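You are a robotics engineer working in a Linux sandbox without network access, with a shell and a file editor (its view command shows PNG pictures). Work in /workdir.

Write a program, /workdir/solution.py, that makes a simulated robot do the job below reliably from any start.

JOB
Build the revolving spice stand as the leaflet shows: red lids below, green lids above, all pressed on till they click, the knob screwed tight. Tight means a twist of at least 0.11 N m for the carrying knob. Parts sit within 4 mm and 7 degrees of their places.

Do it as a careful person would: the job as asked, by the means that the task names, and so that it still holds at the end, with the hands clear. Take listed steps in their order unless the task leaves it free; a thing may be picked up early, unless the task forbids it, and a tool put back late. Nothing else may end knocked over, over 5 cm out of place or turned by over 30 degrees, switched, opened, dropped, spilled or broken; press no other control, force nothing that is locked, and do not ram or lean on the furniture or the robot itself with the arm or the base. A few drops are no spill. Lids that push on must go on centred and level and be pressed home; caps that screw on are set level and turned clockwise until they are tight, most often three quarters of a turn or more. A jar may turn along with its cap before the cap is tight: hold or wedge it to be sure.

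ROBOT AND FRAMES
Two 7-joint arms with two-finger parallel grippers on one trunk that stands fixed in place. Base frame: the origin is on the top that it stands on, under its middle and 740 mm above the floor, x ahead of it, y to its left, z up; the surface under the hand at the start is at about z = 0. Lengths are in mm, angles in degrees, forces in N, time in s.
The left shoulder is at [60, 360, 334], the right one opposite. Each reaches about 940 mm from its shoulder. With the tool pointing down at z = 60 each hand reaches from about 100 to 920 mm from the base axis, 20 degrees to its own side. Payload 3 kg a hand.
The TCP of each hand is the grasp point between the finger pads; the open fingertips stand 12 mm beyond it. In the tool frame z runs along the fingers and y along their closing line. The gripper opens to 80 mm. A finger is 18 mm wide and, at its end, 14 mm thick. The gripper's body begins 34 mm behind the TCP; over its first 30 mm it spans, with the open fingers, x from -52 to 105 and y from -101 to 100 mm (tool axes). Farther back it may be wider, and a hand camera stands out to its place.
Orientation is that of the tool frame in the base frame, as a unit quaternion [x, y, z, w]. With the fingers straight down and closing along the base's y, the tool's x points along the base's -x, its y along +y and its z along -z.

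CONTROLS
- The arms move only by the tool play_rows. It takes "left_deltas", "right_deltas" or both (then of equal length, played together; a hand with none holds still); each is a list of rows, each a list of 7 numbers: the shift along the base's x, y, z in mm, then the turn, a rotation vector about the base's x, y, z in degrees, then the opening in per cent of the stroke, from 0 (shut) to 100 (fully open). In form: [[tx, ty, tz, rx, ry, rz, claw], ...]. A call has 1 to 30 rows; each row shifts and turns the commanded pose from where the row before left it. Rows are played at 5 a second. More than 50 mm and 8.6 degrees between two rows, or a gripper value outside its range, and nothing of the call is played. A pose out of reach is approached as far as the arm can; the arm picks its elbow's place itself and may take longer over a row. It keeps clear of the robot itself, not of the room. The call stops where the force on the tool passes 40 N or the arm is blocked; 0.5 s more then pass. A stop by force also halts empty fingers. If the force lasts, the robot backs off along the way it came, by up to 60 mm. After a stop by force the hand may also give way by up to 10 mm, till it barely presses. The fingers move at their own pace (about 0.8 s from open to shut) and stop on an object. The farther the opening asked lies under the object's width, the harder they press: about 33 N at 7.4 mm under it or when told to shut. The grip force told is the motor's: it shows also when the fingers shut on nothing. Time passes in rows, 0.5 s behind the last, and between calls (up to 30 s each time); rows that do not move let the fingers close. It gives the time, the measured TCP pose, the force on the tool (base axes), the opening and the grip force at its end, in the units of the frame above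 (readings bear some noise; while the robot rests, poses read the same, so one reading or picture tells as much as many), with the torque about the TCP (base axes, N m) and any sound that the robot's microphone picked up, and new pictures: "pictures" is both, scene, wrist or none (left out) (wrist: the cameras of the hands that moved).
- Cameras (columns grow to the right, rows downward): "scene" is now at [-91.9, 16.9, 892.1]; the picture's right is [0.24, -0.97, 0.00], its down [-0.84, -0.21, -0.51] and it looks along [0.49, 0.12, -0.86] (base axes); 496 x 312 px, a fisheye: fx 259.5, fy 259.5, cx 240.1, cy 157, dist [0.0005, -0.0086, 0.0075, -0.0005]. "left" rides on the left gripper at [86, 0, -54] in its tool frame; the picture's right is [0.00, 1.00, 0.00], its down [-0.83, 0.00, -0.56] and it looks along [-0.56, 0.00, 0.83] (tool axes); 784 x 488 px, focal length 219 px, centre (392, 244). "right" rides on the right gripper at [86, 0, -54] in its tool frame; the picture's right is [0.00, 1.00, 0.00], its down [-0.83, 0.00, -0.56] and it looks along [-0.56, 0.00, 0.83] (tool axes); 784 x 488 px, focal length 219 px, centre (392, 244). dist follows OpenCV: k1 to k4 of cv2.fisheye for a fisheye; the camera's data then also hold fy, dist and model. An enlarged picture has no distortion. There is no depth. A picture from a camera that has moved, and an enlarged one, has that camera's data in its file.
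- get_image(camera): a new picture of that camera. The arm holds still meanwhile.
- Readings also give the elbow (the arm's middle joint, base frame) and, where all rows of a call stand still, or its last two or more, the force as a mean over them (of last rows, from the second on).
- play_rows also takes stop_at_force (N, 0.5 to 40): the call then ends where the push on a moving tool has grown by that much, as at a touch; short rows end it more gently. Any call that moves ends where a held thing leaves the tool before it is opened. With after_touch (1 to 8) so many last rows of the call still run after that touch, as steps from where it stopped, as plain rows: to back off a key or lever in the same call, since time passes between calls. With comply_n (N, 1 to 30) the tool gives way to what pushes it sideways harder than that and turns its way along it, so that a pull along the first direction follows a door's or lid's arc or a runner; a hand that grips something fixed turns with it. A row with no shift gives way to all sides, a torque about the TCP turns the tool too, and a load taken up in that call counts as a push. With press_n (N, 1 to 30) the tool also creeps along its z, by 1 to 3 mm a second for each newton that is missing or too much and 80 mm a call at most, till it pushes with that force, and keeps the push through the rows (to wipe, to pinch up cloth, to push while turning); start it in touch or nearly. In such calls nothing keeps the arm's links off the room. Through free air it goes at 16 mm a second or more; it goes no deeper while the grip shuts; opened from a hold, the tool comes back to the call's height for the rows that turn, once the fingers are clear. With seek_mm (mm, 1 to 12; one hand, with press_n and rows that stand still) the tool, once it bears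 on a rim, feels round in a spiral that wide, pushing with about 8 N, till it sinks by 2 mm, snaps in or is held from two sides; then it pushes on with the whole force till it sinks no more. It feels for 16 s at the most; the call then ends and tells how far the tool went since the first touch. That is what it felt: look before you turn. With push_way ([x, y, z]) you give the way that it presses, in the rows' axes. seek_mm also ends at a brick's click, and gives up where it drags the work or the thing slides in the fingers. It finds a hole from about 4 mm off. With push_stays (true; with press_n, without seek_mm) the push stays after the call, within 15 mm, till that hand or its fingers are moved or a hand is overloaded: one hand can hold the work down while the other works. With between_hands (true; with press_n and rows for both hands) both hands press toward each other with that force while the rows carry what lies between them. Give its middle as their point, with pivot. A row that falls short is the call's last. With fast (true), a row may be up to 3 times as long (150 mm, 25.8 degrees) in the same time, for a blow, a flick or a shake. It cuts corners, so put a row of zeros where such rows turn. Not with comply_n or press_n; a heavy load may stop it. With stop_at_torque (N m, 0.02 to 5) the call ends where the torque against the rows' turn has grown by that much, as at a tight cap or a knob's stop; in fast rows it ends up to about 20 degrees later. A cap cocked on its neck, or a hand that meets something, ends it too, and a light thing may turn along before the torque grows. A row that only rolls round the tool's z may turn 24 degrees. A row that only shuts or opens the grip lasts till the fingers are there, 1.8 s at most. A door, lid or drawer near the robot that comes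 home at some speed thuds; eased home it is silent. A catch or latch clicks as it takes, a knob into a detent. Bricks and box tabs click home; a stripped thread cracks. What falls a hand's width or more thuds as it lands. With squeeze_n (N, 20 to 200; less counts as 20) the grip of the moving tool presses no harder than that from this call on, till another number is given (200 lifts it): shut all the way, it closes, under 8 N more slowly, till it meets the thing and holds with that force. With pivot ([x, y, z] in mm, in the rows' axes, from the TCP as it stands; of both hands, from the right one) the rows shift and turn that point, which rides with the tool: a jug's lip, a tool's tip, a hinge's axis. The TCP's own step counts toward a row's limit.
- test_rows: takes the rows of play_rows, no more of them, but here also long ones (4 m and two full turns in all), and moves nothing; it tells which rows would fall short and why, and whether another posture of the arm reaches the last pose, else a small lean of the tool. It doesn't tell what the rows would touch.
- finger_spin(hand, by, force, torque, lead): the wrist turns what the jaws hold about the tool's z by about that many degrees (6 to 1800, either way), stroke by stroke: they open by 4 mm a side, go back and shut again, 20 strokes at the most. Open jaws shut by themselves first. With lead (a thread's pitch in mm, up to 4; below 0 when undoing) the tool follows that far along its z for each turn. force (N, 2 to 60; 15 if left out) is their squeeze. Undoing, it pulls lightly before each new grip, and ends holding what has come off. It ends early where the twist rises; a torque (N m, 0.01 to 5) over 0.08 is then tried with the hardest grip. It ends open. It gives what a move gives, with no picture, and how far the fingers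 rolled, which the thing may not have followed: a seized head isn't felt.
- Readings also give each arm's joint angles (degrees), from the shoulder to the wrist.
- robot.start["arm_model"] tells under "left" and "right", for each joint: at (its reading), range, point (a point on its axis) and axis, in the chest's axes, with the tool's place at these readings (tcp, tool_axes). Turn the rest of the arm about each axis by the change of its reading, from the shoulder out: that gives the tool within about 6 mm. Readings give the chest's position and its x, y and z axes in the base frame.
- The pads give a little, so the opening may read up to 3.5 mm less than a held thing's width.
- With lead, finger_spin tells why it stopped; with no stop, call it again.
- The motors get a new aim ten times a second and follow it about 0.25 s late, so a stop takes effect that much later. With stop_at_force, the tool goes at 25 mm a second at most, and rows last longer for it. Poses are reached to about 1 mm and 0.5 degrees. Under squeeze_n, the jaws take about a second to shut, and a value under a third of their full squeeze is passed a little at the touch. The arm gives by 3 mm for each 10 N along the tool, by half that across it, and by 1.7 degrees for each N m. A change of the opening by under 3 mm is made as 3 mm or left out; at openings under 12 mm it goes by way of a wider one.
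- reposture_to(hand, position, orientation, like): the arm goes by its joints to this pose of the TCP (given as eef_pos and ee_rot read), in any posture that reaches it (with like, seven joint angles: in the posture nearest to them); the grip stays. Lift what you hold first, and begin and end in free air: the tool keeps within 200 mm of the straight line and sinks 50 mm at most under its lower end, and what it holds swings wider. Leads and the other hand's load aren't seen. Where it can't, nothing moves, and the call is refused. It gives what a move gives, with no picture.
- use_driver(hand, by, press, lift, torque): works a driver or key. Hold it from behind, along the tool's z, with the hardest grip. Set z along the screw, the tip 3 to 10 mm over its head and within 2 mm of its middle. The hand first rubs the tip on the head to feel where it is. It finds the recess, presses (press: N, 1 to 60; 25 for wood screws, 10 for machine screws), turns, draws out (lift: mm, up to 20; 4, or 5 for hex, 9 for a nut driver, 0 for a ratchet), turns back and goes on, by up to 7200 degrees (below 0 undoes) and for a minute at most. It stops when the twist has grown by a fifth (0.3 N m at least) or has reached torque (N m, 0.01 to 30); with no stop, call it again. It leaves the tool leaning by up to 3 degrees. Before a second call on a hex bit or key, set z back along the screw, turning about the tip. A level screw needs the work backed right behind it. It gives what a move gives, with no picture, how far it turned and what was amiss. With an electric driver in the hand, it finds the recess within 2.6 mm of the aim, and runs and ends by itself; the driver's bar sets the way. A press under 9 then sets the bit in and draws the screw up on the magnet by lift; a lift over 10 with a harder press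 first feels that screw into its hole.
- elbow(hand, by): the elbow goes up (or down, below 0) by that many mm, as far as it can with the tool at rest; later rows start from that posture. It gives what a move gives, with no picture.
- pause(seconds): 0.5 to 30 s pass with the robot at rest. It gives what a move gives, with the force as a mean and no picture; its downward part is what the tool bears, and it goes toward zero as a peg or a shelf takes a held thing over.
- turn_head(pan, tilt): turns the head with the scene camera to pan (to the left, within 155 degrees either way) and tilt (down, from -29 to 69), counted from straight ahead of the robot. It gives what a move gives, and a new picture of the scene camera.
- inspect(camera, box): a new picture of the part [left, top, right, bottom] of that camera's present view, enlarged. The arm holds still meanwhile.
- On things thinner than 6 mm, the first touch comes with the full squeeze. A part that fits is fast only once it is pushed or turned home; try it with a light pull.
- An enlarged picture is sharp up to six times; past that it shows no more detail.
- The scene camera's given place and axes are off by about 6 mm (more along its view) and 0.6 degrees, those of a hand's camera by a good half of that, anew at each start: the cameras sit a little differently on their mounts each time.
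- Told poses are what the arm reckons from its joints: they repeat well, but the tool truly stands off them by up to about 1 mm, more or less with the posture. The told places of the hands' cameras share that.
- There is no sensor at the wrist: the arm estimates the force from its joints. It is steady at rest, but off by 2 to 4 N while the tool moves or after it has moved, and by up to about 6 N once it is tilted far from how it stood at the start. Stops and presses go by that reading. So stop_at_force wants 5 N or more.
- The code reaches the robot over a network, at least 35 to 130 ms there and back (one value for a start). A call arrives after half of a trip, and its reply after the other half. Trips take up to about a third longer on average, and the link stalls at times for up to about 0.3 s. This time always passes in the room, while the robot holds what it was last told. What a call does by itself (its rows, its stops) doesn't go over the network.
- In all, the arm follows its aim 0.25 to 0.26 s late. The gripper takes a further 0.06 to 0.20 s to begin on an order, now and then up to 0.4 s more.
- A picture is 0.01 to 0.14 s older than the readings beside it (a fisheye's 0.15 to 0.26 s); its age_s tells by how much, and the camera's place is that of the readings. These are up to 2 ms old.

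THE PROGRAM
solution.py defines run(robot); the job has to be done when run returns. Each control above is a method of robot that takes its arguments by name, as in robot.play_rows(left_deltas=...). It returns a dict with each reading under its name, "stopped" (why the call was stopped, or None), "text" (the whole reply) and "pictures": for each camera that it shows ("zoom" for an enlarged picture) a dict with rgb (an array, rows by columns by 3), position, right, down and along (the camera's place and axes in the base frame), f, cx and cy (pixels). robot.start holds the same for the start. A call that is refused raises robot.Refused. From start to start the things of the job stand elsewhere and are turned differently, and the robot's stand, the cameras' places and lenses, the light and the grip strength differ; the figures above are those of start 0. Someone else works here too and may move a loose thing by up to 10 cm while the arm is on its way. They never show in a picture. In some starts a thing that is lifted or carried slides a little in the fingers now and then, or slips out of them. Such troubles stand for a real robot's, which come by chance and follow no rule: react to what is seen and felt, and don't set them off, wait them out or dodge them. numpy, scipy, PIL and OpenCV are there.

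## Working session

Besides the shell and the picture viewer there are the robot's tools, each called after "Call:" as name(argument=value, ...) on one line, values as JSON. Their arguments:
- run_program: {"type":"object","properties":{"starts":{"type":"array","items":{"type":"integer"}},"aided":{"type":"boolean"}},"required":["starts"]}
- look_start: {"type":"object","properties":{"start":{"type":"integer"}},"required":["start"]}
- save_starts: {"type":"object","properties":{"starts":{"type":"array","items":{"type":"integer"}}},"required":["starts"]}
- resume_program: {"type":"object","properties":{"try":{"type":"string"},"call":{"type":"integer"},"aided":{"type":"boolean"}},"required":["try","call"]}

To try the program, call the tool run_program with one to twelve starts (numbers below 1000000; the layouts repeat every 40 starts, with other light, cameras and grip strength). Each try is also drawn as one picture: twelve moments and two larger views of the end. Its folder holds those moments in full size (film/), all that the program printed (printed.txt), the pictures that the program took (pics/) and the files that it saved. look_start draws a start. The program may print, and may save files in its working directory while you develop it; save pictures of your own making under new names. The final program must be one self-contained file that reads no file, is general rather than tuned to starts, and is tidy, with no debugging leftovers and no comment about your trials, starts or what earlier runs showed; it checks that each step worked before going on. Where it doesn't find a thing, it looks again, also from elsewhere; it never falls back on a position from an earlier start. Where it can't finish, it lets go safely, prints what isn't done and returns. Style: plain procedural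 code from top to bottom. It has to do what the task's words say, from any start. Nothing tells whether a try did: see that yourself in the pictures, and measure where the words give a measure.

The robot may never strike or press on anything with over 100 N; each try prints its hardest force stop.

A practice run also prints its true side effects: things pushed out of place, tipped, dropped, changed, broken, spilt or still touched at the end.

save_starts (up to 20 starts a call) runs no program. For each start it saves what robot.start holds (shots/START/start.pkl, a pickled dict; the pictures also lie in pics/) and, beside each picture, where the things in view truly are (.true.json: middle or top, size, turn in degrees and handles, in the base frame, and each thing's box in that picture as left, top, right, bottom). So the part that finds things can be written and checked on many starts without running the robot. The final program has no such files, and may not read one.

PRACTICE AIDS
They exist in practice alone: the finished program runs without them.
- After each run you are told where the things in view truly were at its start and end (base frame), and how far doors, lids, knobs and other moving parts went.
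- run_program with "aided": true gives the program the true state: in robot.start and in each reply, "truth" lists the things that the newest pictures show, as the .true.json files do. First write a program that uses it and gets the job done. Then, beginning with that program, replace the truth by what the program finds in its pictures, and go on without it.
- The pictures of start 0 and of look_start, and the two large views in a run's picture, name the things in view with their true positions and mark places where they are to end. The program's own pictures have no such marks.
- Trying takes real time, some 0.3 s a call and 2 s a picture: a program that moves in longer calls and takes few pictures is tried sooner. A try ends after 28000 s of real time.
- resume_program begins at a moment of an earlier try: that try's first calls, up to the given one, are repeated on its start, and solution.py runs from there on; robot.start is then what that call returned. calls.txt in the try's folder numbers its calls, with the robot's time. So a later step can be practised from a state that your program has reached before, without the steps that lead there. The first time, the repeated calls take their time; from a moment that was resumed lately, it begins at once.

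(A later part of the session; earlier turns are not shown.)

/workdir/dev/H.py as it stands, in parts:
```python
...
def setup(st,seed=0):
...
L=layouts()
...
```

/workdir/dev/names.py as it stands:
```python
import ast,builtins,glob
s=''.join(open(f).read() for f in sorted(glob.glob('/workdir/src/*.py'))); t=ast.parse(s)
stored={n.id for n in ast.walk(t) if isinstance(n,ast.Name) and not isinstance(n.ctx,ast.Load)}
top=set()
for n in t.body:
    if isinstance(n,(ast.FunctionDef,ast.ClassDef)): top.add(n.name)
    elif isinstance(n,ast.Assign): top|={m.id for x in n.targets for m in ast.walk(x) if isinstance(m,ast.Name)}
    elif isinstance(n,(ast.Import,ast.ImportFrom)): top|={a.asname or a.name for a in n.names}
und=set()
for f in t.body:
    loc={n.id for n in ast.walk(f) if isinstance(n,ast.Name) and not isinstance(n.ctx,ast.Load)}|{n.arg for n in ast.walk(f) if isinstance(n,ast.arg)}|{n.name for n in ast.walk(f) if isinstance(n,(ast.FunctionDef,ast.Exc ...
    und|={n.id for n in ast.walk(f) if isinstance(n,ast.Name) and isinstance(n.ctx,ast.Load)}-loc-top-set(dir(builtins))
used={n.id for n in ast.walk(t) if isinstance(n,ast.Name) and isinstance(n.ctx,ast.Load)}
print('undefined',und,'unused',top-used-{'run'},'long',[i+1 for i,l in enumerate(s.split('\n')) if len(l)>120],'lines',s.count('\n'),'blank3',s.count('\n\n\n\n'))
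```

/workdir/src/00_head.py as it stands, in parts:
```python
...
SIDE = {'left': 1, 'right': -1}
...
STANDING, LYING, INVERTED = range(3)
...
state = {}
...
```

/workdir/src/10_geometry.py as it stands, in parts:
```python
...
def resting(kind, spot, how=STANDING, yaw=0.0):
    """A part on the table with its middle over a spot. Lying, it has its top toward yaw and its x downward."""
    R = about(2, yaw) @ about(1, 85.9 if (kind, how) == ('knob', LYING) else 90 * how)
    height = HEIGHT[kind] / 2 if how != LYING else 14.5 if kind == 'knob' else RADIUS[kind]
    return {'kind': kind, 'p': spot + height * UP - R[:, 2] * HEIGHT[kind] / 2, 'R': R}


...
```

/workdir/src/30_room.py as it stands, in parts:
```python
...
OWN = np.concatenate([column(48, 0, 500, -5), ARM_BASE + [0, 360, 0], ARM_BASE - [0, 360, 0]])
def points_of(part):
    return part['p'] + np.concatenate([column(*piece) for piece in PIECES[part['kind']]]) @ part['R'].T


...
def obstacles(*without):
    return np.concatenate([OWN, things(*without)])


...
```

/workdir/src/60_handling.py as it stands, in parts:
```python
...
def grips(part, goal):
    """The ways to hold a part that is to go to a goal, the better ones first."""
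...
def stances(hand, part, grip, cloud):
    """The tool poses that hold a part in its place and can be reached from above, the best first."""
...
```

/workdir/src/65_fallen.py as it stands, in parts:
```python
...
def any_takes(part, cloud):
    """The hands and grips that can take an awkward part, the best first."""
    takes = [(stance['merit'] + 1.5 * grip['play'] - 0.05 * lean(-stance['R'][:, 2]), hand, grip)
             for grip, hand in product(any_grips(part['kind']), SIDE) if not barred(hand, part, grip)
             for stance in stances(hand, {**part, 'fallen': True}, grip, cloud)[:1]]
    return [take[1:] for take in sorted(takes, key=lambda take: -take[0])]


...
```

```bash
cd /workdir && cat src/65_fallen.py src/67_site.py
```

```text
# ------------------------------------------------------------ fallen parts

ANY_HEIGHT = {'jar': (14, 30, 46), 'spacer': (8, 35, 62), 'knob': (66,), 'red lid': (9,), 'green lid': (9,)}


def covered(picture, part):
    """The pixels that a part takes up."""
    mask = np.zeros(picture['log'].shape[:2], np.uint8)
    for piece in PIECES[part['kind']]:
        pixels = project(picture, part['p'] + column(*piece) @ part['R'].T)
        cv2.fillConvexPoly(mask, cv2.convexHull(np.rint(np.clip(pixels, -3000, 3000)).astype(np.int32)), 1)
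    return mask > 0


def unexplained(picture, kind):
    """An image: 1 where a kind's colour shows for no known reason, -1 where it does not, 0 where that is hidden."""
    image, front = picture['shades'].copy(), np.isnan(picture['shades'][..., 0])
    for other in sorted(standing(), key=lambda other: -other['p'][2]):
        mask = covered(picture, other) & ~front
        front |= mask
        flat = other['kind'] in ('foot', 'carousel') and mask.any()
        image[mask] = (image[mask] - np.median(image[mask], 0)) * [2.2, 1, 2.2] if flat else np.nan
    red, light, blue = np.moveaxis(image, -1, 0)
    sign = {'red lid': ramp(red, 0.25, 0.5), 'green lid': ramp(-red, 0.15, 0.35), 'jar': ramp(blue, 0.02, 0.09),
            'knob': ramp(blue, 0.1, 0.22) * ramp(-light, 0.05, 0.3), 'spacer': ramp(light, 0.2, 0.7)}[kind]
    return cv2.GaussianBlur(np.nan_to_num(2 * sign - 1).astype(np.float32), (0, 0), 0.6)


def skin(kind):
    """Points spread over a part's surface, about its middle, with normals as long as their share of it."""
    found, ring = [], level(np.arange(0, 360, 20.0))
    for (r0, z0), (r1, z1) in zip(PROFILE[kind], PROFILE[kind][1:]):
        n = int(np.hypot(r1 - r0, z1 - z0) / 6) + 1
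        for r, z in np.linspace((r0, z0), (r1, z1), 2 * n + 1)[1::2]:
            found.append([r * ring + (z - HEIGHT[kind] / 2) * UP, ((z1 - z0) * ring - (r1 - r0) * UP) * r / n])
    points, normals = np.concatenate(found, 1)
    return points, normals / np.linalg.norm(normals, axis=1).sum()


def likeliest(pictures, kind, base):
    """The pose on or beside a base in which a part best fills the unexplained patches of its colour."""
    images = [unexplained(picture, kind) for picture in pictures]
    points, normals = skin(kind)
    chance = np.random.default_rng(state['surveys'])
    middles = base['p'] + chance.uniform([-120, -120, 0], [120, 120, 105], (6000, 3))
    axes = unit(chance.normal(size=(6000, 3)))
    for step in (12, 9, 7, 5, 4, 3, 2, 1.5, 1, 0.7, 0):
        lowest = RADIUS[kind] * np.hypot(*axes.T[:2]) + HEIGHT[kind] / 2 * abs(axes[:, 2])
        off = np.hypot(*(middles - base['p']).T[:2])
        floor, ceiling = np.where(off < 70, base['p'][2] + 3, -1), np.where(off < 85, base['p'][2] + 80, 12)
        middles[:, 2] = lowest + np.clip(middles[:, 2] - lowest, floor, ceiling)
        across = unit(np.cross(UP, axes))
        frames = np.stack([np.cross(across, axes), across, axes], 1)
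        score = 0
        for picture, image in zip(pictures, images):
            shown = abs((frames @ unit(picture['eye'] - middles)[..., None])[..., 0] @ normals.T)
            filled = np.nan_to_num(sample(image, project(picture, middles[:, None] + points @ frames)))
            score += 2 * (shown * filled).sum(1) / len(pictures) - (off > 125)
        best = np.argsort(-score)[:80].repeat(20)
        middles = middles[best] + step * chance.normal(size=(len(best), 3))
        axes = unit(axes[best] + step / 30 * chance.normal(size=(len(best), 3)))
    p = middles[0] - axes[0] * HEIGHT[kind] / 2
    return {'kind': kind, 'p': p, 'R': frames[best[0]].T, 'match': score.max(), 'fallen': True}


def views_round(base):
    """Pictures of the foot or a carousel from four sides."""
    pictures = []
    for x, y in ((-40, 0), (60, 130), (170, 0), (60, -130)):
        hand = overlook(base['p'] + [x, y, -70])
        if hand:
            if base.get('tier') is not None and not pictures:
                sight_stand(hand)
            picture = corrected(hand, call('get_image', camera=hand)['pictures'][hand])
            pictures.append({**picture, 'shades': shades(picture)})
    return pictures


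def find_fallen():
    """Seeks a part that the table does not show, since it lies on or against the stand or a loose carousel."""
    missing = [kind for kind in ANY_HEIGHT if number_of(kind) < COUNT[kind]]
    bases = [top_of_stand()] + [part for part in state['loose'] if part['kind'] == 'carousel']
    for base in bases if missing else ():
        pictures = views_round(base)
        for kind in missing if len(pictures) > 1 else ():
            part = likeliest(pictures, kind, base)
            if part['match'] < 0.12 or cdist([middle_of(part)], state['furniture']).min(initial=99) < 20:
                continue
            state['loose'].append(part)
            state['unknown'] = state['unknown'][cdist(state['unknown'][:, :2], [middle_of(part)[:2]])[:, 0] > 50]
            hand = overlook(middle_of(part) - 70 * UP)
            if hand:
                refine(hand, part)
            return


def any_grips(kind):
    """All ways to hold a part, however it lies, that leave it clear of the palm."""
    body = points_of({'kind': kind, 'p': np.zeros(3), 'R': np.eye(3)})
    found = [grip_at(0, z, 0, tilt, GRIP[kind][0], play)
             for z, tilt, play in product(ANY_HEIGHT.get(kind, ()), range(-180, 180, 15), (7, 3))]
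    found = [{**grip, 'p': grip['p'] - RADIUS[kind] / 4 * grip['R'][:, 2]} for grip in found]
    found += [grip_by_ends(kind, 0, roll) for roll in (90, -90) if kind in BY_ENDS]
    return [grip for grip in found if box_gap((body - grip['p']) @ grip['R'], HAND) > 3]


def any_takes(part, cloud):
    """The hands and grips that can take an awkward part, the best first."""
    takes = [(stance['merit'] + 1.5 * grip['play'] - 0.05 * lean(-stance['R'][:, 2]), hand, grip)
             for grip, hand in product(any_grips(part['kind']), SIDE) if not barred(hand, part, grip)
             for stance in stances(hand, {**part, 'fallen': True}, grip, cloud)[:1]]
    return [take[1:] for take in sorted(takes, key=lambda take: -take[0])]


def rescue(part):
    """Takes an awkward part by any grip and sets it in a free place. Tells whether it did."""
    cloud = obstacles(part)
    takes = any_takes(part, cloud)[:20]
    everywhere = free_places({**part, 'fallen': True}) if takes else []
    for hand, grip in takes:
        places = [place for place in everywhere if stances(hand, place, grip, cloud)]
        if places:
            part['fallen'] = True
            pick(hand, part, grip)
            put_down(hand, places)
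            return True
    return False


def ways_out(part, cloud):
    """Level shifts by which a part can slide into the open, the best first."""
    tree, body = cKDTree(cloud), points_of(part)
    found = []
    for far, way in product((90, 45), level(np.arange(0, 360, 20.0))):
        rooms = [tree.query(body + step * way)[0].min() for step in np.linspace(0, far, 7)]
        opens_out = min(rooms[1:]) > min(rooms[0] - 1, 8) and rooms[-1] > min(rooms[0] + 10, 60)
        if opens_out and wall_gaps(body + far * way).min() > 20:
            off_middle = apart(middle_of(part) + far * way, MIDDLE)
            found.append((min(rooms[-1], 70) + 50 * abs(way @ part['R'][:, 2]) - 0.2 * off_middle, far * way))
    return [shift for _, shift in sorted(found, key=lambda one: -one[0])]


def drag(part):
    """Presses the shut fingertips on a part that cannot be gripped and draws it out. Tells whether it did."""
    cloud, body = obstacles(part), points_of(part)
    top = body[body[:, 2] > body[:, 2].max() - 2]
    freest = top[np.minimum(cKDTree(cloud).query(top)[0], wall_gaps(top)).argmax()]
    spot = {'kind': part['kind'], 'p': 0.35 * freest + 0.65 * top.mean(0), 'R': np.eye(3)}
    tips = [{**grip_at(0, 0, 0, tilt, 0, 1), 'p': pointing(0, tilt) @ [9 * np.sign(tilt), 0, -12]}
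            for tilt in TILTS]
    touches = [(hand, grip) for grip, hand in product(tips, SIDE) if stances(hand, spot, grip, cloud)]
    for (hand, grip), shift in product(touches, ways_out(part, cloud)[:6] if body[:, 2].min() < 10 else ()):
        passed = np.concatenate([cloud, cloud - shift / 2, cloud - shift])
        if not stances(hand, spot, grip, passed):
            continue
        park(OTHER[hand])
        open_for(hand, grip)
        stance = hover(hand, spot, grip, passed, shift)
        if stance:
            glide(hand, stance['p'] + 5 * UP, step=15, may_stop=True, stop_at_force=9)
            lower(hand, 20, 6)
            p, R = state['aim'][hand]
            play(hand, [(p, R)] * 5 + between((p, R), (p + shift, R), 6), may_stop=True, press_n=8, push_way=[0, 0, -1])
            rise(hand, 15)
            return True
    return False


def take_jar_off(fallen):
    """Takes the nearest open jar off the stand if such jars keep the hands from a fallen part. Tells whether it did."""
    built, loose, tier = state['built'], state['loose'], top_of_stand()['tier']
    lidded = [part['cup'] for part in built if part['kind'].endswith('lid') and part['tier'] == tier]
    jars = [part for part in built if name_of(part)[:2] == ('jar', tier) and part['cup'] not in lidded]
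    jars.sort(key=lambda jar: apart(jar['p'], middle_of(fallen)))
    for jar in jars if jars and any_takes(fallen, obstacles(fallen, *jars)) else ():
        part = {'kind': 'jar', 'p': jar['p'], 'R': jar['R']}
        state['built'], state['loose'] = [other for other in built if other is not jar], loose + [part]
        if move_aside(part):
            return True
    state['built'], state['loose'] = built, loose
    return False


def make_way(wanted):
    """Rights or moves one of the wanted parts so that it can be gripped, or else one of their neighbours."""
    def distance(part):
        return min((apart(middle_of(part), middle_of(other)) - RADIUS[part['kind']] for other in crowded), default=999)

    if any(move_aside(part) for part in wanted):
        return
    crowded = [part for part in wanted if can_grip(part, obstacles(*state['loose']))]
    neighbours = [part for part in sorted(state['loose'], key=distance) if distance(part) < 150 and 'moved' not in part]
    if any(move_aside(part) for part in neighbours) or any(rescue(part) for part in wanted):
        return
    if any(drag(part) for part in wanted):
        raise Failed(f"a {wanted[0]['kind']} had to be drawn out")
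    state['no way'] = []
    raise Failed(f"no {wanted[0]['kind']} is in reach")


# -------------------------------------------------------- the stand's site

ROD_GRIPS = [grip_at(0, 148, 0, tilt, 8, 12) for tilt in TILTS]


def spare_room(spots):
    """How much more room than the hands need a stand would have on these spots."""
    body = cdist(spots[:, :2], [[60, 360], [60, -360], [-20, 0]]).min(1)
    furniture = cdist(spots[:, :2], state['furniture'][::3, :2]).min(1, initial=999)
    return np.min([body - 300, furniture - 100, wall_gaps(spots) - 190, 330 - cdist(spots, [MIDDLE])[:, 0]], 0)


def in_lane(lane, points):
    """Whether the stand would come up against these points on its way along a lane."""
    distances = cdist(lane[:, :2], points[:, :2])
    return bool((distances.min(0) < np.minimum(90, distances[0] - 1)).any())


def lanes():
    """Straight ways to roomy sites, each with the loose parts that lie in it, the freest first."""
    spots = GRID[100:190:7, 222:394:7].reshape(-1, 3)
    bodies = [points_of(part) for part in state['loose']]
    fixed = np.concatenate([OWN, state['furniture'], state['unknown']])
    found = []
    for spot, room in zip(spots, spare_room(spots)):
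        lane = np.linspace(state['axis'], spot, 15)
        if room > 35 and not in_lane(lane, fixed[fixed[:, 2] < 100]):
            parts = [part for part, body in zip(state['loose'], bodies) if in_lane(lane, body)]
            trouble = sum(4 if part['kind'] == 'carousel' else 1 for part in parts)
            found.append((150 * trouble + apart(spot, state['axis']) - 2 * min(room, 90), lane, parts))
    return [one[1:] for one in sorted(found, key=lambda one: one[0])]


def slide_stand(shift):
    """Takes the stand by its rod, lifts it just off the table and sets it down after a shift. Tells whether it did."""
    foot, others = state['built'][0], things(*state['built'])
    cloud = np.concatenate([obstacles(foot), others - shift / 2, others - shift])
    takes = [(stance['merit'] - abs(grip['tilt']) / 10, hand, grip)
             for grip, hand in product(ROD_GRIPS, SIDE) if not barred(hand, foot, grip)
             for stance in stances(hand, foot, grip, cloud)[:1]]
    for _, hand, grip in sorted(takes, key=lambda take: -take[0]):
        park(OTHER[hand])
        open_for(hand, grip)
        if not hover(hand, foot, grip, cloud, shift):
            continue
        sight_stand(hand)
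        bar(hand, foot, grip)
        glide(hand, state['axis'] + grip['p'] + 40 * UP)
        rise(hand, -40, 15, stop_at_force=9)
        close_on(hand, foot)
        state['load'][hand] = None
        start = state['aim'][hand][0]
        rise(hand, 6, may_stop=True)
        glide(hand, start + shift + 6 * UP, step=10, may_stop=True, stop_at_force=12)
        lower(hand, 7, 6)
        state['axis'] = pose(hand)[0] * [1, 1, 0]
        state['built'] = [renewed(part) for part in state['built']]
        let_go(hand, 60)
        return True
    return False


def relocate():
    """Clears a lane for a stand that is cramped, or slides it out along a clear one. Tells whether it did anything."""
    if top_of_stand()['tier'] > 0 or spare_room(state['axis'][None])[0] > 0:
        return False
    for lane, parts in lanes()[:12]:
        state['lane'] = np.concatenate([spot + column(80, 0, 0) for spot in lane])
        if any(move_aside(part) for part in parts):
            return True
        if not parts and slide_stand(lane[-1] - lane[0]):
            state['lane'] = np.zeros((0, 3))
            raise Failed('the stand had to be drawn out')
    return False
```

```bash
cd /workdir && cat src/70_steps.py src/80_begin.py
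```

```text
# -------------------------------------------------------- building the stand

ORDER = (('carousel', 0), ('jar', 0), ('red lid', 0), ('spacer', 0),
         ('carousel', 1), ('jar', 1), ('green lid', 1), ('knob', 1))
TWIST, PITCH = 0.17, 1.25


def place_of(kind, tier, cup=None):
    """Where a part belongs on the stand as that stands now."""
    R = about(2, state['yaw'][tier])
    p = state['axis'] + (SEAT[kind] + TIER * tier) * UP + (0 if cup is None else R @ CUPS[cup])
    return {'kind': kind, 'tier': tier, 'cup': cup, 'p': p, 'R': R}


def name_of(place):
    return place['kind'], place['tier'], place['cup']


def renewed(place):
    return place_of(*name_of(place))


def open_places():
    """The places that are still empty, step by step of the leaflet."""
    filled = {name_of(part) for part in state['built']}
    steps = [[place_of(kind, tier, cup) for cup in ([None] if kind in THREADED else range(4))
              if (kind, tier, cup) not in filled] for kind, tier in ORDER]
    return [places for places in steps if places]


def sight_stand(hand):
    """Fits the stand anew by its highest carousel, or by its foot."""
    part = top_of_stand()
    bare = part['kind'] == 'foot'
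    guesses = swung(part, [0] if bare else range(-42, 45, 3))
    seen = inspect_part(hand, part, ON_TABLE if bare else ON_STAND, 10, guesses)
    for search in (30, 105):
        if seen['match'] < 0.5:
            wider = inspect_part(hand, part, ON_TABLE if bare else ON_STAND, search, guesses)
            seen = max(seen, wider, key=lambda one: one['match'])
    if seen['match'] < 0.35:
        raise Failed('the stand is not where it was')
    state['axis'] = seen['p'] * [1, 1, 0]
    if not bare:
        state['yaw'][part['tier']:] = bearing(seen['R'][:, 0])
    state['built'] = [renewed(other) for other in state['built']]
    if apart(seen['p'], part['p']) > 20:
        raise Failed('the stand has been moved')


def sight_rod(hand):
    """Brings the camera over the stand, clear of the held part, and gives the rod's axis."""
    p, R = state['aim'][hand]
    load = state['load'][hand]
    clear = max(72, load['p'][0] + RADIUS[load['kind']] + 25)
    travel(hand, p + (state['axis'] - p - R @ [clear, 0, MOUNT[2]]) * [1, 1, 0] + 10 * UP, R)
    sight_stand(hand)
    rod = inspect_part(hand, {'kind': 'rod', 'p': state['axis'], 'R': np.eye(3)}, (3, 3, 0.3, 0.001, 0.001, 0.001), 3)
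    axis = rod['p'] * [1, 1, 0] if rod['match'] > 0.6 else state['axis']
    if not travel(hand, p, R):
        raise Failed(f'the {hand} hand finds no way back to the rod')
    return axis


def thread(hand):
    """Brings the bore of the held part over the end of the rod, and gives the rod's axis."""
    for _ in range(3):
        axis = sight_rod(hand)
        check_grip(hand)
        inward = (pose(hand)[0] - carried(hand)['p']) * [1, 1, 0] / CUP_CIRCLE
        line_up(hand, axis + 0.5 * inward + (ROD_TOP + 4) * UP, unit(UP - 0.008 * inward))
        lower(hand, 13, 8)
        check_load(hand)
        if height_of(hand) < ROD_TOP - 3 and apart(carried(hand)['p'], axis) < 4:
            return axis
        rise(hand, 40, 20)
    raise Failed(f"the {carried(hand)['kind']} does not go onto the rod")


def slide_on(hand, goal):
    """Lowers a carousel or the spacer down the rod, as far as the rod's end lets the hand go."""
    axis = thread(hand)
    depth = goal['p'][2] - 1
    if apart(pose(hand)[0], goal['p']) < 20:
        depth = max(depth, height_of(hand) - pose(hand)[0][2] + ROD_TOP - 29)
    for _ in range(3):
        lower(hand, height_of(hand) - depth, 9)
        if height_of(hand) < depth + 6:
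            break
        check_load(hand)
        line_up(hand, axis + (height_of(hand) + 1) * UP)
    if goal['kind'] == 'carousel':
        state['yaw'][goal['tier']:] = bearing(carried(hand)['R'][:, 0])
    let_go(hand, goal['p'][2] + clear_height(goal) - height_of(hand))


def seat_jar(hand, goal):
    for _ in range(3):
        sight_stand(hand)
        check_grip(hand)
        seat = renewed(goal)['p']
        line_up(hand, seat + 84 * UP)
        lower(hand, 86, 6)
        if height_of(hand) < seat[2] + 4:
            return let_go(hand, 85)
        rise(hand, seat[2] + 85 - height_of(hand), 20)
    raise Failed('the jar does not go into its cup')


def press(hand, seat):
    """Presses a lid down in rising steps, while it is near its seat, until it snaps."""
    snaps = state['snaps']
    for force in (6, 12, 20, 27, 33):
        lower(hand, height_of(hand) - seat + 14, force)
        if state['snaps'] > snaps or abs(height_of(hand) - seat) > 5:
            return


def press_lid(hand, goal):
    snaps = state['snaps']
    for tried in range(3):
        sight_stand(hand)
        jar = inspect_part(hand, place_of('jar', goal['tier'], goal['cup']), ON_STAND, 5)
        came_along = tried and (jar['match'] < 0.35 or state['snaps'] > snaps)
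        if came_along:
            lower(hand, 62, 6)
            return let_go(hand, 60)
        if jar['match'] < 0.35:
            state['built'] = [part for part in state['built'] if name_of(part) != name_of(jar)]
            state['pending'] = jar
            raise Failed('a jar is not in its cup')
        check_grip(hand)
        line_up(hand, jar['p'] + 73 * jar['R'][:, 2], jar['R'][:, 2])
        press(hand, goal['p'][2])
        if state['snaps'] > snaps:
            return let_go(hand, 60)
        rise(hand, goal['p'][2] + 60 - height_of(hand), 20)
    raise Failed(f"the {goal['kind']} did not click")


def tighten(hand):
    """Spins the knob between the fingers until it twice stops them with its twist."""
    state['load'][hand] = None
    stops = 0
    for by in (1800, 360, 360, 360, 180, 180):
        reply = call('finger_spin', hand=hand, by=90 if stops else by, force=15, torque=TWIST, lead=PITCH)
        state['aim'][hand] = pose(hand)
        stops = stops + 1 if 'twist' in (reply['stopped'] or '') else 0
        if stops > 1 and reply['fingers rolled'] < 20:
            return let_go(hand, 60)
    raise Failed('the knob does not get tight')


def screw_on(hand, goal):
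    thread(hand)
    tighten(hand)


def find_at(hand, goal, search=7):
    """Fits the part that belongs in a place."""
    guesses = {'carousel': swung(goal, range(-42, 45, 3)), 'knob': lifted(goal, range(0, 10, 3))}.get(goal['kind'])
    return inspect_part(hand, goal, UNBOUND, search, guesses)


def look_again(hand, goal):
    """Fits the stand anew, unless the part in question would cover it, and then that part."""
    if goal['kind'] != 'carousel':
        sight_stand(hand)
    return find_at(hand, renewed(goal), 10)


def sits(seen, goal):
    """Whether a part is seen in its place. A jar has play in its cup; a carousel shows where the stand is."""
    aside, high = {'jar': (5.3, 3.5), 'carousel': (14, 8)}.get(goal['kind'], (3.8, 2))
    miss = seen['p'] - goal['p']
    return seen['match'] > 0.4 and np.linalg.norm(miss) < aside and abs(miss[2]) < high and lean(seen['R'][:, 2]) < 5


def confirm(hand, goal):
    """Counts a part as built if the camera sees it in its place."""
    if not sits(find_at(hand, renewed(goal)), renewed(goal)) and not sits(look_again(hand, goal), renewed(goal)):
        raise Failed(f"the {goal['kind']} is not seen in its place")
    state['built'].append(renewed(goal))
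    state['pending'] = None


def mount(hand, goal):
    """Brings the held part to its place and fixes it there."""
    kind = goal['kind']
    if not hover(hand, goal, state['grip'][hand], obstacles()):
        bar(hand, goal, state['grip'][hand])
        return put_down(hand, free_places(carried(hand)))
    state['pending'] = goal
    {'carousel': slide_on, 'spacer': slide_on, 'jar': seat_jar, 'knob': screw_on}.get(kind, press_lid)(hand, goal)
    confirm(hand, goal)


def add_part(places):
    """Fills one of the places, or makes way for that."""
    kind = places[0]['kind']
    parts = [part for part in state['loose'] if part['kind'] == kind]
    if not parts:
        raise Failed(f'no {kind} is to be seen')
    for part in state['loose']:
        if 'fallen' in part and (rescue(part) or drag(part) or take_jar_off(part)):
            raise Failed(f"things were moved for a fallen {part['kind']}")
    if relocate():
        return
    for part in state['loose']:
        if len(state['built']) < 16 and hemmed_in(part) and move_aside(part):
            return
    for goal in places:
        plan = best_plan([part for part in parts if attitude(part) == STANDING], goal)
        if plan:
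            pick(plan['hand'], plan['part'], plan['grip'])
            return mount(plan['hand'], goal)
    make_way(parts)


def review(goal):
    """Looks whether a part has been left at the place where a trouble arose, and finishes it."""
    kind, grip = goal['kind'], grips(goal, goal)[0]
    for hand in sorted(SIDE, key=lambda hand: apart(shoulder(hand), goal['p']), reverse=state['surveys'] % 2 == 1):
        park(OTHER[hand])
        open_for(hand, grip)
        stance = hover(hand, goal, grip, obstacles())
        if stance:
            break
    else:
        return
    seen = look_again(hand, goal)
    goal = renewed(goal)
    centred = seen['match'] > 0.45 and apart(seen['p'], goal['p']) < 5 and lean(seen['R'][:, 2]) < 6
    if centred and (kind == 'knob' or kind.endswith('lid') and seen['p'][2] < goal['p'][2] + 7):
        glide(hand, seen['p'] + (grip['p'][2] + 40) * UP)
        lower(hand, 40, 9)
        if kind == 'knob':
            tighten(hand)
        else:
            close_on(hand, seen)
            press(hand, goal['p'][2])
            let_go(hand, 60)
        confirm(hand, goal)
    elif sits(seen, goal):
        confirm(hand, goal)
    state['pending'] = None


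def check_top():
    """Makes sure that none of the upper jars and lids has gone from its place."""
    unseen = [part for part in state['built'] if part['kind'] == 'green lid']
    gone = []
    for offset in ([-30, 0, 40], [60, 60, 40], [60, -60, 40]):
        hand = unseen and overlook(state['axis'] + offset)
        if hand:
            sight_stand(hand)
            unseen = [lid for lid in unseen if find_at(hand, renewed(lid))['match'] < 0.4]
            jars = [place_of('jar', 1, lid['cup']) for lid in unseen]
            gone = unseen + [jar for jar in jars if find_at(hand, jar)['match'] < 0.35]
    if gone:
        state['built'] = [part for part in state['built'] if name_of(part) not in map(name_of, gone)]
        raise Failed(f"a {gone[-1]['kind']} has gone from the stand")


# --------------------------------------------------------------- the whole

def begin(robot):
    state.update({
        'robot': robot, 'now': dict(robot.start), 'loose': [], 'built': [], 'pending': None, 'no way': [],
        'axis': np.zeros(3), 'yaw': np.zeros(2), 'walls': (900, -700, 800),
        'furniture': np.zeros((0, 3)), 'unknown': np.zeros((0, 3)), 'lane': np.zeros((0, 3)),
        'surveys': 0, 'snaps': 0, 'calibrated': [], 'camera fix': {hand: np.zeros(6) for hand in SIDE},
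        'focal': {hand: robot.start['pictures'][hand]['f'] for hand in SIDE},
        'gap': dict.fromkeys(SIDE, STROKE), 'way': dict.fromkeys(SIDE, UP),
        'grip': dict.fromkeys(SIDE), 'load': dict.fromkeys(SIDE)})
    state['aim'] = {hand: pose(hand) for hand in SIDE}


def free_hands():
    """Sets down what the hands hold and draws them up."""
    for hand in sorted(SIDE, key=lambda hand: bool(state['load'][hand])):
        if state['load'][hand]:
            park(OTHER[hand])
            rise(hand, max(0, 100 - pose(hand)[0][2]), 20, may_stop=True)
            put_down(hand, free_places(carried(hand)))
        elif state['grip'][hand] and pose(hand)[0][2] < 300:
            let_go(hand)
        state['grip'][hand] = None
        upright = posture(hand, *pose(hand))
        if abs(joints(hand)[2]) > 8 and (upright is None or not reposture(hand, *pose(hand), upright)):
            unfold(hand)


def look_over():
    """Finds out where everything is and how far the stand is built."""
    shots = survey()
    if len(state['calibrated']) < 2:
        take_stock(shots, ['carousel'])
    for hand in reversed(SIDE):
        if hand not in state['calibrated']:
            calibrate(hand)
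    take_stock(shots, COUNT)
    if state['pending']:
        review(renewed(state['pending']))
    find_fallen()
    for place in open_places()[0] if open_places() else ():
        if not any(part['kind'] == place['kind'] for part in state['loose']):
            review(renewed(place))


def build():
    """Looks the table over and goes on with the stand until it is whole."""
    free_hands()
    look_over()
    for _ in range(60):
        if not open_places():
            return check_top()
        try:
            add_part(open_places()[0])
        except Blocked as trouble:
            print(f'Planning anew: {trouble}.')
    raise Failed('the work does not get on')


def run(robot):
    begin(robot)
    setbacks = []
    while setbacks.count(len(state['built'])) < 8:
        try:
            build()
            break
        except (Failed, robot.Refused) as trouble:
            print(f'Looking again: {trouble}.')
            setbacks.append(len(state['built']))
    try:
        free_hands()
        for hand in sorted(SIDE, key=lambda hand: pose(hand)[0][2]):
            park(hand)
    except (Failed, robot.Refused) as trouble:
        print(f'The hands are not clear: {trouble}.')
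    missing = [place['kind'] for places in open_places() for place in places]
    print('Not done: ' + ', '.join(missing) + '.' if missing else 'The stand is built and its knob is tight.')
```

```bash
cd /workdir && ls dev runs | head -100 | tr '\n' ' '; echo; cat build.sh; cat dev/res.sh; cat dev/none.py | head -80; ls runs/057_start20; cat runs/057_start20/printed.txt | head -30
```

```text
dev: H.py S.py c1.py c2.py c3.py c4.py c5.py c6.py dbg.py drop.py e.py e1.py e10.py e11.py e2.py e3.py e4.py e5.py e6.py e7.py e8.py e9.py e_ends.py e_flip.py f1.py f10.py f11.py f2.py f3.py f4.py f5.py f6.py f7.py f8.py f9.py fitdim.py kin.py lay lib0.py names.py none.py peek.py q.py res.sh show.py slides.py stop.py sub.py sum.py sv.py sv2.py t.sh tr.sh u.py v1.py v2.py why.py  runs: 002_start1 003_start1 004_start1 005_start1 006_start1 007_start0 007_start2 008_start0 008_start10 008_start11 008_start13 008_start16 008_start18 008_start5 008_start6 009_start2 010_start2 011_start2 012_start2 013_start2 014_start2 015_start2 016_start2 017_start2 018_start2 019_start2 020_start2 021_start2 022_start2 023_start2 024_start2 025_start2 026_start2 027_start2 028_start1 028_start5 029_start1 029_start13 029_start5 030_start0 
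#!/bin/bash
# build.sh [experiment.py [state.pkl]]
cd /workdir
if [ -z "$1" ]; then cat src/*.py > solution.py; exit; fi
cat src/*.py dev/dbg.py > solution.py
if [ -n "$2" ]; then python3 -c "
import sys,base64,zlib
print('BLOB=%r'%base64.b64encode(zlib.compress(open('$2','rb').read())))" >> solution.py; fi
cat $1 >> solution.py
python3 -c "import ast;ast.parse(open('solution.py').read())"
#!/bin/bash
# res.sh [extra.py] run/state.pkl ... : solution that goes on from whichever saved state fits the resumed moment
cd /workdir
X=dev/none.py; if [[ $1 == *.py ]]; then X=$1; shift; fi
cat src/*.py dev/dbg.py > solution.py
python3 - "$@" >> solution.py <<'P'
import sys,base64,zlib,pickle
b=[]
for a in sys.argv[1:]:
    raw=open('/workdir/runs/'+a,'rb').read(); now=pickle.loads(raw)[0]['_now']
    b.append((list(now['left_eef_pos'])+list(now['right_eef_pos']),base64.b64encode(zlib.compress(raw))))
print('BLOBS=%r'%b)
print('''
def begin(robot):
    here=np.array(list(robot.start['left_eef_pos'])+list(robot.start['right_eef_pos']))
    d,blob=min((np.linalg.norm(here-p),blob) for p,blob in BLOBS)
    if d<8: load_state(robot,blob); state['quiet']=True
    else: print('NO STATE FITS',d)
''')
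P
cat $X >> solution.py
python3 -c "import ast;ast.parse(open('solution.py').read())"
cat: runs/057_start20/printed.txt: No such file or directory
```

```bash
cd /workdir && cat dev/H.py | head -150; cat dev/peek.py | head -40
```

```text
"""offline planner harness: perfect robot and eyes"""
import sys; sys.path.insert(0,'/workdir/dev')
import S, re, time, copy
from S import *
class R_: 
    class Refused(Exception): pass
LOG=[]
def setpose(hand,p,R):
    n=state['now']; n[hand+'_eef_pos']=p; n[hand+'_ee_rot']=Rotation.from_matrix(R).as_quat()
    q=posture(hand,p,R)
    if q is not None: n[hand+'_joint angles']=q
def fake(control,**k):
    n=state['now']; r={'stopped':None,'text':'snap'}
    if control=='play_rows':
        hand='left' if 'left_deltas' in k else 'right'; p,R=state['aim'][hand]
        for row in k[hand+'_deltas']: p=p+row[:3]; R=turned(np.array(row[3:6]))@R
        n[hand+'_opening']=max(row[6]*.8,state['grip'][hand]['width'] if state['grip'][hand] else 0)
        l=state['load'][hand]
        if l and 'stop_at_force' in k:
            floor=state['pending']['p'][2] if state['pending'] else -1e9
            z=(p+R@l['p'])[2]
            if z<floor: p=p+(floor-z)*UP; r['stopped']='touch'; state['snaps']+=1
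        setpose(hand,p,R)
    elif control=='reposture_to':
        setpose(k['hand'],np.array(k['position']),Rotation.from_quat(k['orientation']).as_matrix()); n[k['hand']+'_joint angles']=np.array(k['like'])
    n.update(r); return r
S.call=fake
S.picture_of=lambda *a:None
S.fit=lambda pic,part,*a,**k:{**part,'match':1.}
S.right_way=lambda pic,part:part
S.check_top=lambda:None
S.tighten=lambda hand:let_go(hand,60)
_pick=S.pick
def pick(hand,part,grip):
    LOG.append('%s%s:%s%d'%(part['kind'][0]+part['kind'][1],' LI'[attitude(part)].strip(),hand[0],grip['tilt'])); return _pick(hand,part,grip)
S.pick=pick
def layouts():
    out={}
    for f in sorted(glob.glob('/workdir/runs/*/first.pkl')+glob.glob('/workdir/dev/lay/*.pkl')):
        st=pickle.load(open(f,'rb'))[0]; st['lane']=np.zeros((0,3))
        if len(st['loose'])==20: out[int(re.search(r'start(\d+)',f)[1])%40]=st
    return out
def scatter(rng,radius,others):
    fixed=cKDTree(np.concatenate([OWN[OWN[:,2]<100],state['furniture']])[:,:2]); b,r,l=state['walls']; mid=(r+l-40)/2
    while True:
        p=np.array([rng.uniform(60,705),rng.uniform(mid-480,mid+480),0])
        if abs(p[1])<670 and (p[0]>170 or abs(p[1])<280) and fixed.query(p[:2])[0]>radius+28 and all(apart(p,q)>radius+w+28 for q,w in others): return p
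def setup(st,seed=0):
    state.clear(); state.update(copy.deepcopy(st)); state['now']={}; state['robot']=R_; state['no way']=[]; state['pending']=None; state['way']=dict.fromkeys(SIDE,UP)
    for h in SIDE: set_hand(h,PARKED); state['gap'][h]=80.; state['grip'][h]=state['load'][h]=None
    if seed:
        rng=np.random.default_rng(seed); small=[p for p in state['loose'] if p['kind']!='carousel']
        spots=[middle_of(p)*[1,1,0] for p in small]; rng.shuffle(spots)
        for p,s in zip(small,spots): p.update(resting(p['kind'],s,attitude(p),rng.uniform(0,360)))
        for p in state['loose']:
            if p['kind']=='carousel': p['R']=about(2,rng.uniform(0,360))
        cars=[(p['p'],82) for p in state['loose'] if p['kind']=='carousel']
        while True:
            state['axis']=scatter(rng,68,cars)
            if seed%200>=100 or spare_room(state['axis'][None])[0]<25: break
        state['built']=[place_of('foot',0)]; state['a0']=state['axis'].round()[:2].tolist()
        for p in small:
            if apart(middle_of(p),state['axis'])<68+RADIUS[p['kind']]+28:
                p.update(resting(p['kind'],scatter(rng,30,cars+[(state['axis'],68)]+[(middle_of(o),25) for o in small if o is not p]),attitude(p),rng.uniform(0,360)))
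def simulate(each=None):
    LOG.clear()
    try:
        for _ in range(60):
            if not open_places(): return 'ok'
            if each: each()
            try: S.add_part(open_places()[0])
            except Blocked as t: LOG.append('[%s]'%t)
            except Failed as t:
                if 'drawn out' not in str(t) or 'stand' not in str(t): raise
                LOG.append('SLIDE'); state['slid']=state.get('slid',0)+1
                for p in state['loose']: p.pop('hemmed in',0); p.pop('moved',0)
        return 'no end'
    except Failed as t: return str(t)
def one(a):
    n,seed=a; setup(L[n],seed*200+n if seed else 0); t=time.process_time(); r=simulate()
    if r!='ok':
        keep={k:v for k,v in state.items() if k not in('robot','now')}; keep['_now']=state['now']; pickle.dump((keep,{}),open('/workdir/runs/h_%d_%d.pkl'%a,'wb'))
    kind=open_places()[0][0]['kind'] if open_places() else ''
    return '%d/%d %s %s->%s slid %s after %s picks %d cpu %d %s %s'%(n,seed,r,state.get('a0'),state['axis'].round()[:2].tolist(),state.get('slid',0),LOG.index('SLIDE') if 'SLIDE' in LOG else '-',len(LOG),time.process_time()-t,[middle_of(p)[:2].round().tolist() for p in state['loose'] if p['kind']==kind],' '.join(LOG[-6:]) if r!='ok' else '')
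L=layouts()
if __name__=='__main__':
    from multiprocessing import Pool
    seeds=[int(s) for s in sys.argv[1].split(',')]; ns=[int(s) for s in sys.argv[2].split(',')] if len(sys.argv)>2 else sorted(L)
    with Pool(2) as P:
        for r in P.imap(one,[(n,s) for s in seeds for n in ns]): print(r,flush=True)
def run(robot):
    t = robot.start['text']
    print(' / '.join(l[:200] for l in t.split('\n') if l.strip() and not l.startswith(('left', 'right', 'chest', 'head pan'))))
    for h in ('left', 'right'):
        print(h, robot.start[h + '_eef_pos'], robot.start[h + '_ee_rot'], robot.start[h + '_opening'], robot.start[h + '_joint angles'])
```

```bash
cd /workdir && ls runs | tail -42 | tr '\n' ' '; echo; ls -la runs/057_start20 runs/058* 2>&1 | head -30; cat dev/dbg.py | head -120
```

```text
053_start133 054_start133 055_start133 056_start133 057_start20 057_start21 057_start22 057_start23 057_start24 057_start25 057_start26 057_start27 057_start28 057_start29 058_start22 059_start20 059_start21 059_start22 059_start23 059_start24 059_start26 060_start26 061_start26 062_start26 063_start21 063_start22 063_start23 063_start26 h_11_0.pkl h_20_1.pkl h_20_2.pkl h_22_0.pkl h_22_1.pkl h_22_2.pkl h_23_0.pkl h_23_1.pkl h_23_2.pkl h_24_1.pkl h_24_2.pkl h_26_1.pkl h_26_2.pkl h_6_0.pkl 
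runs/057_start20:
total 8
drwxr-xr-x   2 agent agent 4096 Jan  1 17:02 .
drwxr-xr-x 179 agent agent 4096 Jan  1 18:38 ..

runs/058_start22:
total 12
drwxr-xr-x   3 agent agent 4096 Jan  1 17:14 .
drwxr-xr-x 179 agent agent 4096 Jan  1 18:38 ..
drwxr-xr-x   2 agent agent 4096 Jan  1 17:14 pics
# ---- development only
import pickle as _pk, time as _tm, os as _os
np.set_printoptions(linewidth=220,suppress=True,precision=2)
_n={'call':0,'fit':0}
def log(*a):
    with open('trace.txt','a') as f: print('[%d t=%.0f]'%(_n['call'],state['now'].get('t',0) if 'now' in state else 0),*a,file=f)
_call=call
def call(control,**k):
    _n['call']+=1
    try: r=_call(control,**k)
    except Exception as e:
        log('REFUSED',control,e); raise
    extra=[l for l in r['text'].split('\n') if not l.startswith(('stops so far','hardest press','left_','right_','chest','head','t:','every row','left joints','right joints')) and 'times; it has' not in l and l.strip()]
    opts={a:b for a,b in k.items() if not a.endswith('deltas') and a not in('like','orientation','position','box','camera','hand')}
    h=k.get('hand') or ('left' if 'left_deltas' in k else 'right')
    if control not in('inspect','get_image') and (extra or opts or r.get('stopped')):
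        log(control,h,opts,'p',r.get(h+'_eef_pos'),'F',r.get(h+'_ft_force'),'T',r.get(h+'_ft_torque'),'open',r.get(h+'_opening'),'|',' / '.join(extra)[:420])
    return r
_fit=fit
def fit(picture,part,freedom,search,turns=None,frame=np.eye(3)):
    s=_fit(picture,part,freedom,search,turns,frame); _n['fit']+=1
    im=np.clip((np.exp(picture['log'])-8),0,255); im=np.clip(im*(130/im.mean()),0,255).astype(np.uint8)[...,::-1].copy()
    for u,v in outline(picture,part['kind'],s['p'],s['R'])[1][::2]:
        if abs(u)<3000 and abs(v)<3000: cv2.circle(im,(int(u*16),int(v*16)),16,(255,0,255),-1,cv2.LINE_AA,4)
    im=im[::-1,::-1].copy(); cv2.putText(im,'%d %s %.2f'%(_n['fit'],part['kind'],s['match']),(5,25),0,.8,(0,255,255),2)
    cv2.imwrite('fit_%03d.jpg'%_n['fit'],im,[1,85])
    _pk.dump(({**picture,'log':None,'rgb':cv2.imencode('.png',np.rint(np.exp(picture['log'])-8).astype(np.uint8))[1]},{k:v for k,v in part.items() if k in('kind','p','R')},freedom,search,turns,frame),open('fit_%03d.pkl'%_n['fit'],'wb'))
    log('fit',_n['fit'],part['kind'],'match %.2f'%s['match'],'p',s['p'],'moved',(s['p']-part['p'])@frame,'turn',turn_of(s['R']@part['R'].T)@frame)
    return s
_read=read_table
def read_table(pictures,*a):
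    _pk.dump(([{**p,'log':None,'rgb':cv2.imencode('.png',np.rint(np.exp(p['log'])-8).astype(np.uint8))[1]} for p in pictures],[{k:v for k,v in b.items() if k in('kind','p','R')} for b in state['built']]),open('survey_%d.pkl'%state['surveys'],'wb'))
    return _read(pictures,*a)
_stock=take_stock
def take_stock(shots,kinds):
    state['quiet']=True
    _stock(shots,kinds); state['quiet']=len(kinds)<2
    log('survey',len(shots),'walls',np.array(state['walls']),'axis',state['axis'][:2],'n',len(state['loose'])+len(state['built']),'; '.join('%s %d %d%s %.2f'%(p['kind'][:3],*p['p'][:2],' LI'[attitude(p)].strip(),p['match']) for p in state['loose'] if attitude(p) or p['match']<.7))
def save_state(name):
    keep={k:v for k,v in state.items() if k not in('robot','now','views')}
    keep['_now']={k:v for k,v in state['now'].items() if k.startswith(('left_','right_'))}
    for p in keep['loose']+keep['built']+[l for l in keep['load'].values() if l]: p.pop('picture',None)
    _pk.dump((keep,_n),open(name+'.pkl','wb')); log('SAVED',name)
def load_state(robot,blob):
    import base64,zlib
    keep,n=_pk.loads(zlib.decompress(base64.b64decode(blob))); keep.pop('_now',0); state.update({'snaps':0,'lane':np.zeros((0,3)),**keep},robot=robot,now=dict(robot.start)); _n.update(n)
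def _failed(self,*a):
    Exception.__init__(self,*a); log('FAILED',*a); save_state('failed_%d'%_n['call'])
Failed.__init__=_failed
_pick=pick
def pick(hand,part,grip):
    log('PICK',part['kind'],hand,part['p'],'tilt',grip['tilt'],'cpu %.0f'%_tm.process_time()); return _pick(hand,part,grip)
_lower=lower
def lower(hand,by,*a):
    r=_lower(hand,by,*a); c=carried(hand)
    if c: log('LOWER',c['kind'],'by %.0f'%by,a,'rel',c['p']-state['axis'],'lag %.1f'%(pose(hand)[0][2]-state['aim'][hand][0][2]))
    return r
_said=set()
_call2=call
def call(control,**k):
    r=_call2(control,**k)
    _n['truth']=r.get('truth') or _n.get('truth')
    for t in r.get('truth') or []:
        if state.get('quiet',True) or not any(w in t['name'] for w in('jar','spacer','foot','knob')): continue
        c=np.array(t['centre']); mine=state['loose']+state['built']+[x for x in map(carried,SIDE) if x]+([renewed(state['pending'])] if state['pending'] else [])
        d=min(np.linalg.norm(m['p']+m['R'][:,2]*(81 if m['kind']=='foot' else HEIGHT[m['kind']]/2)-c) for m in mine)
        key=(t['name'],*np.round(c/10))
        if (d>12 or (t.get('tilt',0)>10 and 'knob' not in t['name'] and c[2]<40)) and key not in _said:
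            _said.add(key); log('TRUTH unmatched',t['name'],c,'tilt',t.get('tilt'),'d %.0f'%d,'hands',pose('left')[0].round(),pose('right')[0].round())
    return r
_confirm=confirm
def confirm(hand,goal):
    _confirm(hand,goal); log('BUILT',goal['kind'],goal['tier'],goal['cup']); save_state('s%d'%_n['call'])
_likeliest=likeliest
def likeliest(pictures,kind,base):
    f=_likeliest(pictures,kind,base)
    _pk.dump(([{**p,'log':None,'shades':None,'rgb':cv2.imencode('.png',np.rint(np.exp(p['log'])-8).astype(np.uint8))[1]} for p in pictures],base,kind,state['built'],state['loose'],_n.get('truth'),f),open('stray_%04d.pkl'%_n['call'],'wb'))
    log('SEARCH',kind,'on',base['kind'],base['p'].round(),len(pictures),'->',vs_truth(f)); return f
def vs_truth(f):
    m=middle_of(f); ts=[t for t in _n.get('truth') or [] if f['kind'].split()[-1] in t['name'] and not(f['kind']=='jar' and 'lid' in t['name'])]
    t=min(ts,key=lambda t:np.linalg.norm(m-t['centre']),default=None)
    return 'match %.2f at %s tilt %d'%(f.get('match',0),m.round(),lean(f['R'][:,2]))+(' err %s true tilt %s'%((m-t['centre']).round(),t.get('tilt')) if t else '')
_refine=refine
def refine(hand,part):
    _refine(hand,part); log('REFINED',vs_truth(part))
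_rescue=rescue
def rescue(part):
    t=_tm.process_time(); r=_rescue(part); log('RESCUE',part['kind'],r,'cpu %.0f'%(_tm.process_time()-t)); return r
_add=add_part
def add_part(places):
    if 'first' not in _n: _n['first']=1; save_state('first')
    return _add(places)
_slide=slide_stand
def slide_stand(shift):
    log('SLIDE',state['axis'],shift); return _slide(shift)
_rep=reposture
def reposture(hand,p,R,q):
    q0=joints(hand); r=_rep(hand,p,R,q)
    if not r: log('NO REPOSTURE',hand,p,q0,q)
    return r
_unf=unfold
def unfold(hand):
    log('UNFOLD',hand,pose(hand)[0],joints(hand)); return _unf(hand)
```

```bash
cd /workdir/dev && cat > r1.py <<'E'
from H import *
import H
setup(L[20]); 
print(state['axis'], state['walls'])
state['loose']=[]
for kind in ('jar','red lid'):
  print(kind)
  for x in (10,45,80,120,160):
    row=''
    for y in range(-280,1,35):
        s=''
        for yaw in (0,60,120):
            part=resting(kind,np.array([x,y,0.]),LYING if kind=='jar' else STANDING,yaw)
            cloud=obstacles()
            if cKDTree(OWN).query(points_of(part))[0].min()<3: s+='#'; continue
            n=sum(bool(stances(h,part,g,cloud)) for g in grips(part,part) for h in SIDE)
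            m=len(any_takes(part,cloud)) if not n else 0
            s+=str(min(n,9)) if n else 'r' if m else '.'
        row+=' '+s
    print('%4d'%x,row,flush=True)
E
time python3 r1.py
```

```text
[408. -24.   0.] (np.float64(819.0), np.float64(-720.0), np.float64(706.0))
jar
  10  ### ### ..r r.r 1.. ... ### ### ###
  45  ### ### .1r 2.1 3.. 3r. 5r. ### ###
  80  ### ### 221 421 5r2 512 833 5r3 r21
 120  ### 321 642 762 996 988 998 997 896
 160  431 763 995 997 998 998 999 999 999
red lid
  10  ### ### rrr 111 111 111 #.# ### ###
  45  ### ### 222 333 444 555 222 ### ###
  80  ### 111 555 666 666 666 666 555 222
 120  .#. 444 666 777 888 999 888 999 888
 160  555 777 999 999 999 999 999 999 999
real	1m48.962s
user	1m47.811s
sys	0m0.121s
```

```bash
cd /workdir && ./build.sh && python3 dev/names.py && cmp solution.py <(cat src/*.py) && echo same
```

```text
undefined set() unused set() long [] lines 1981 blank3 0
same
```

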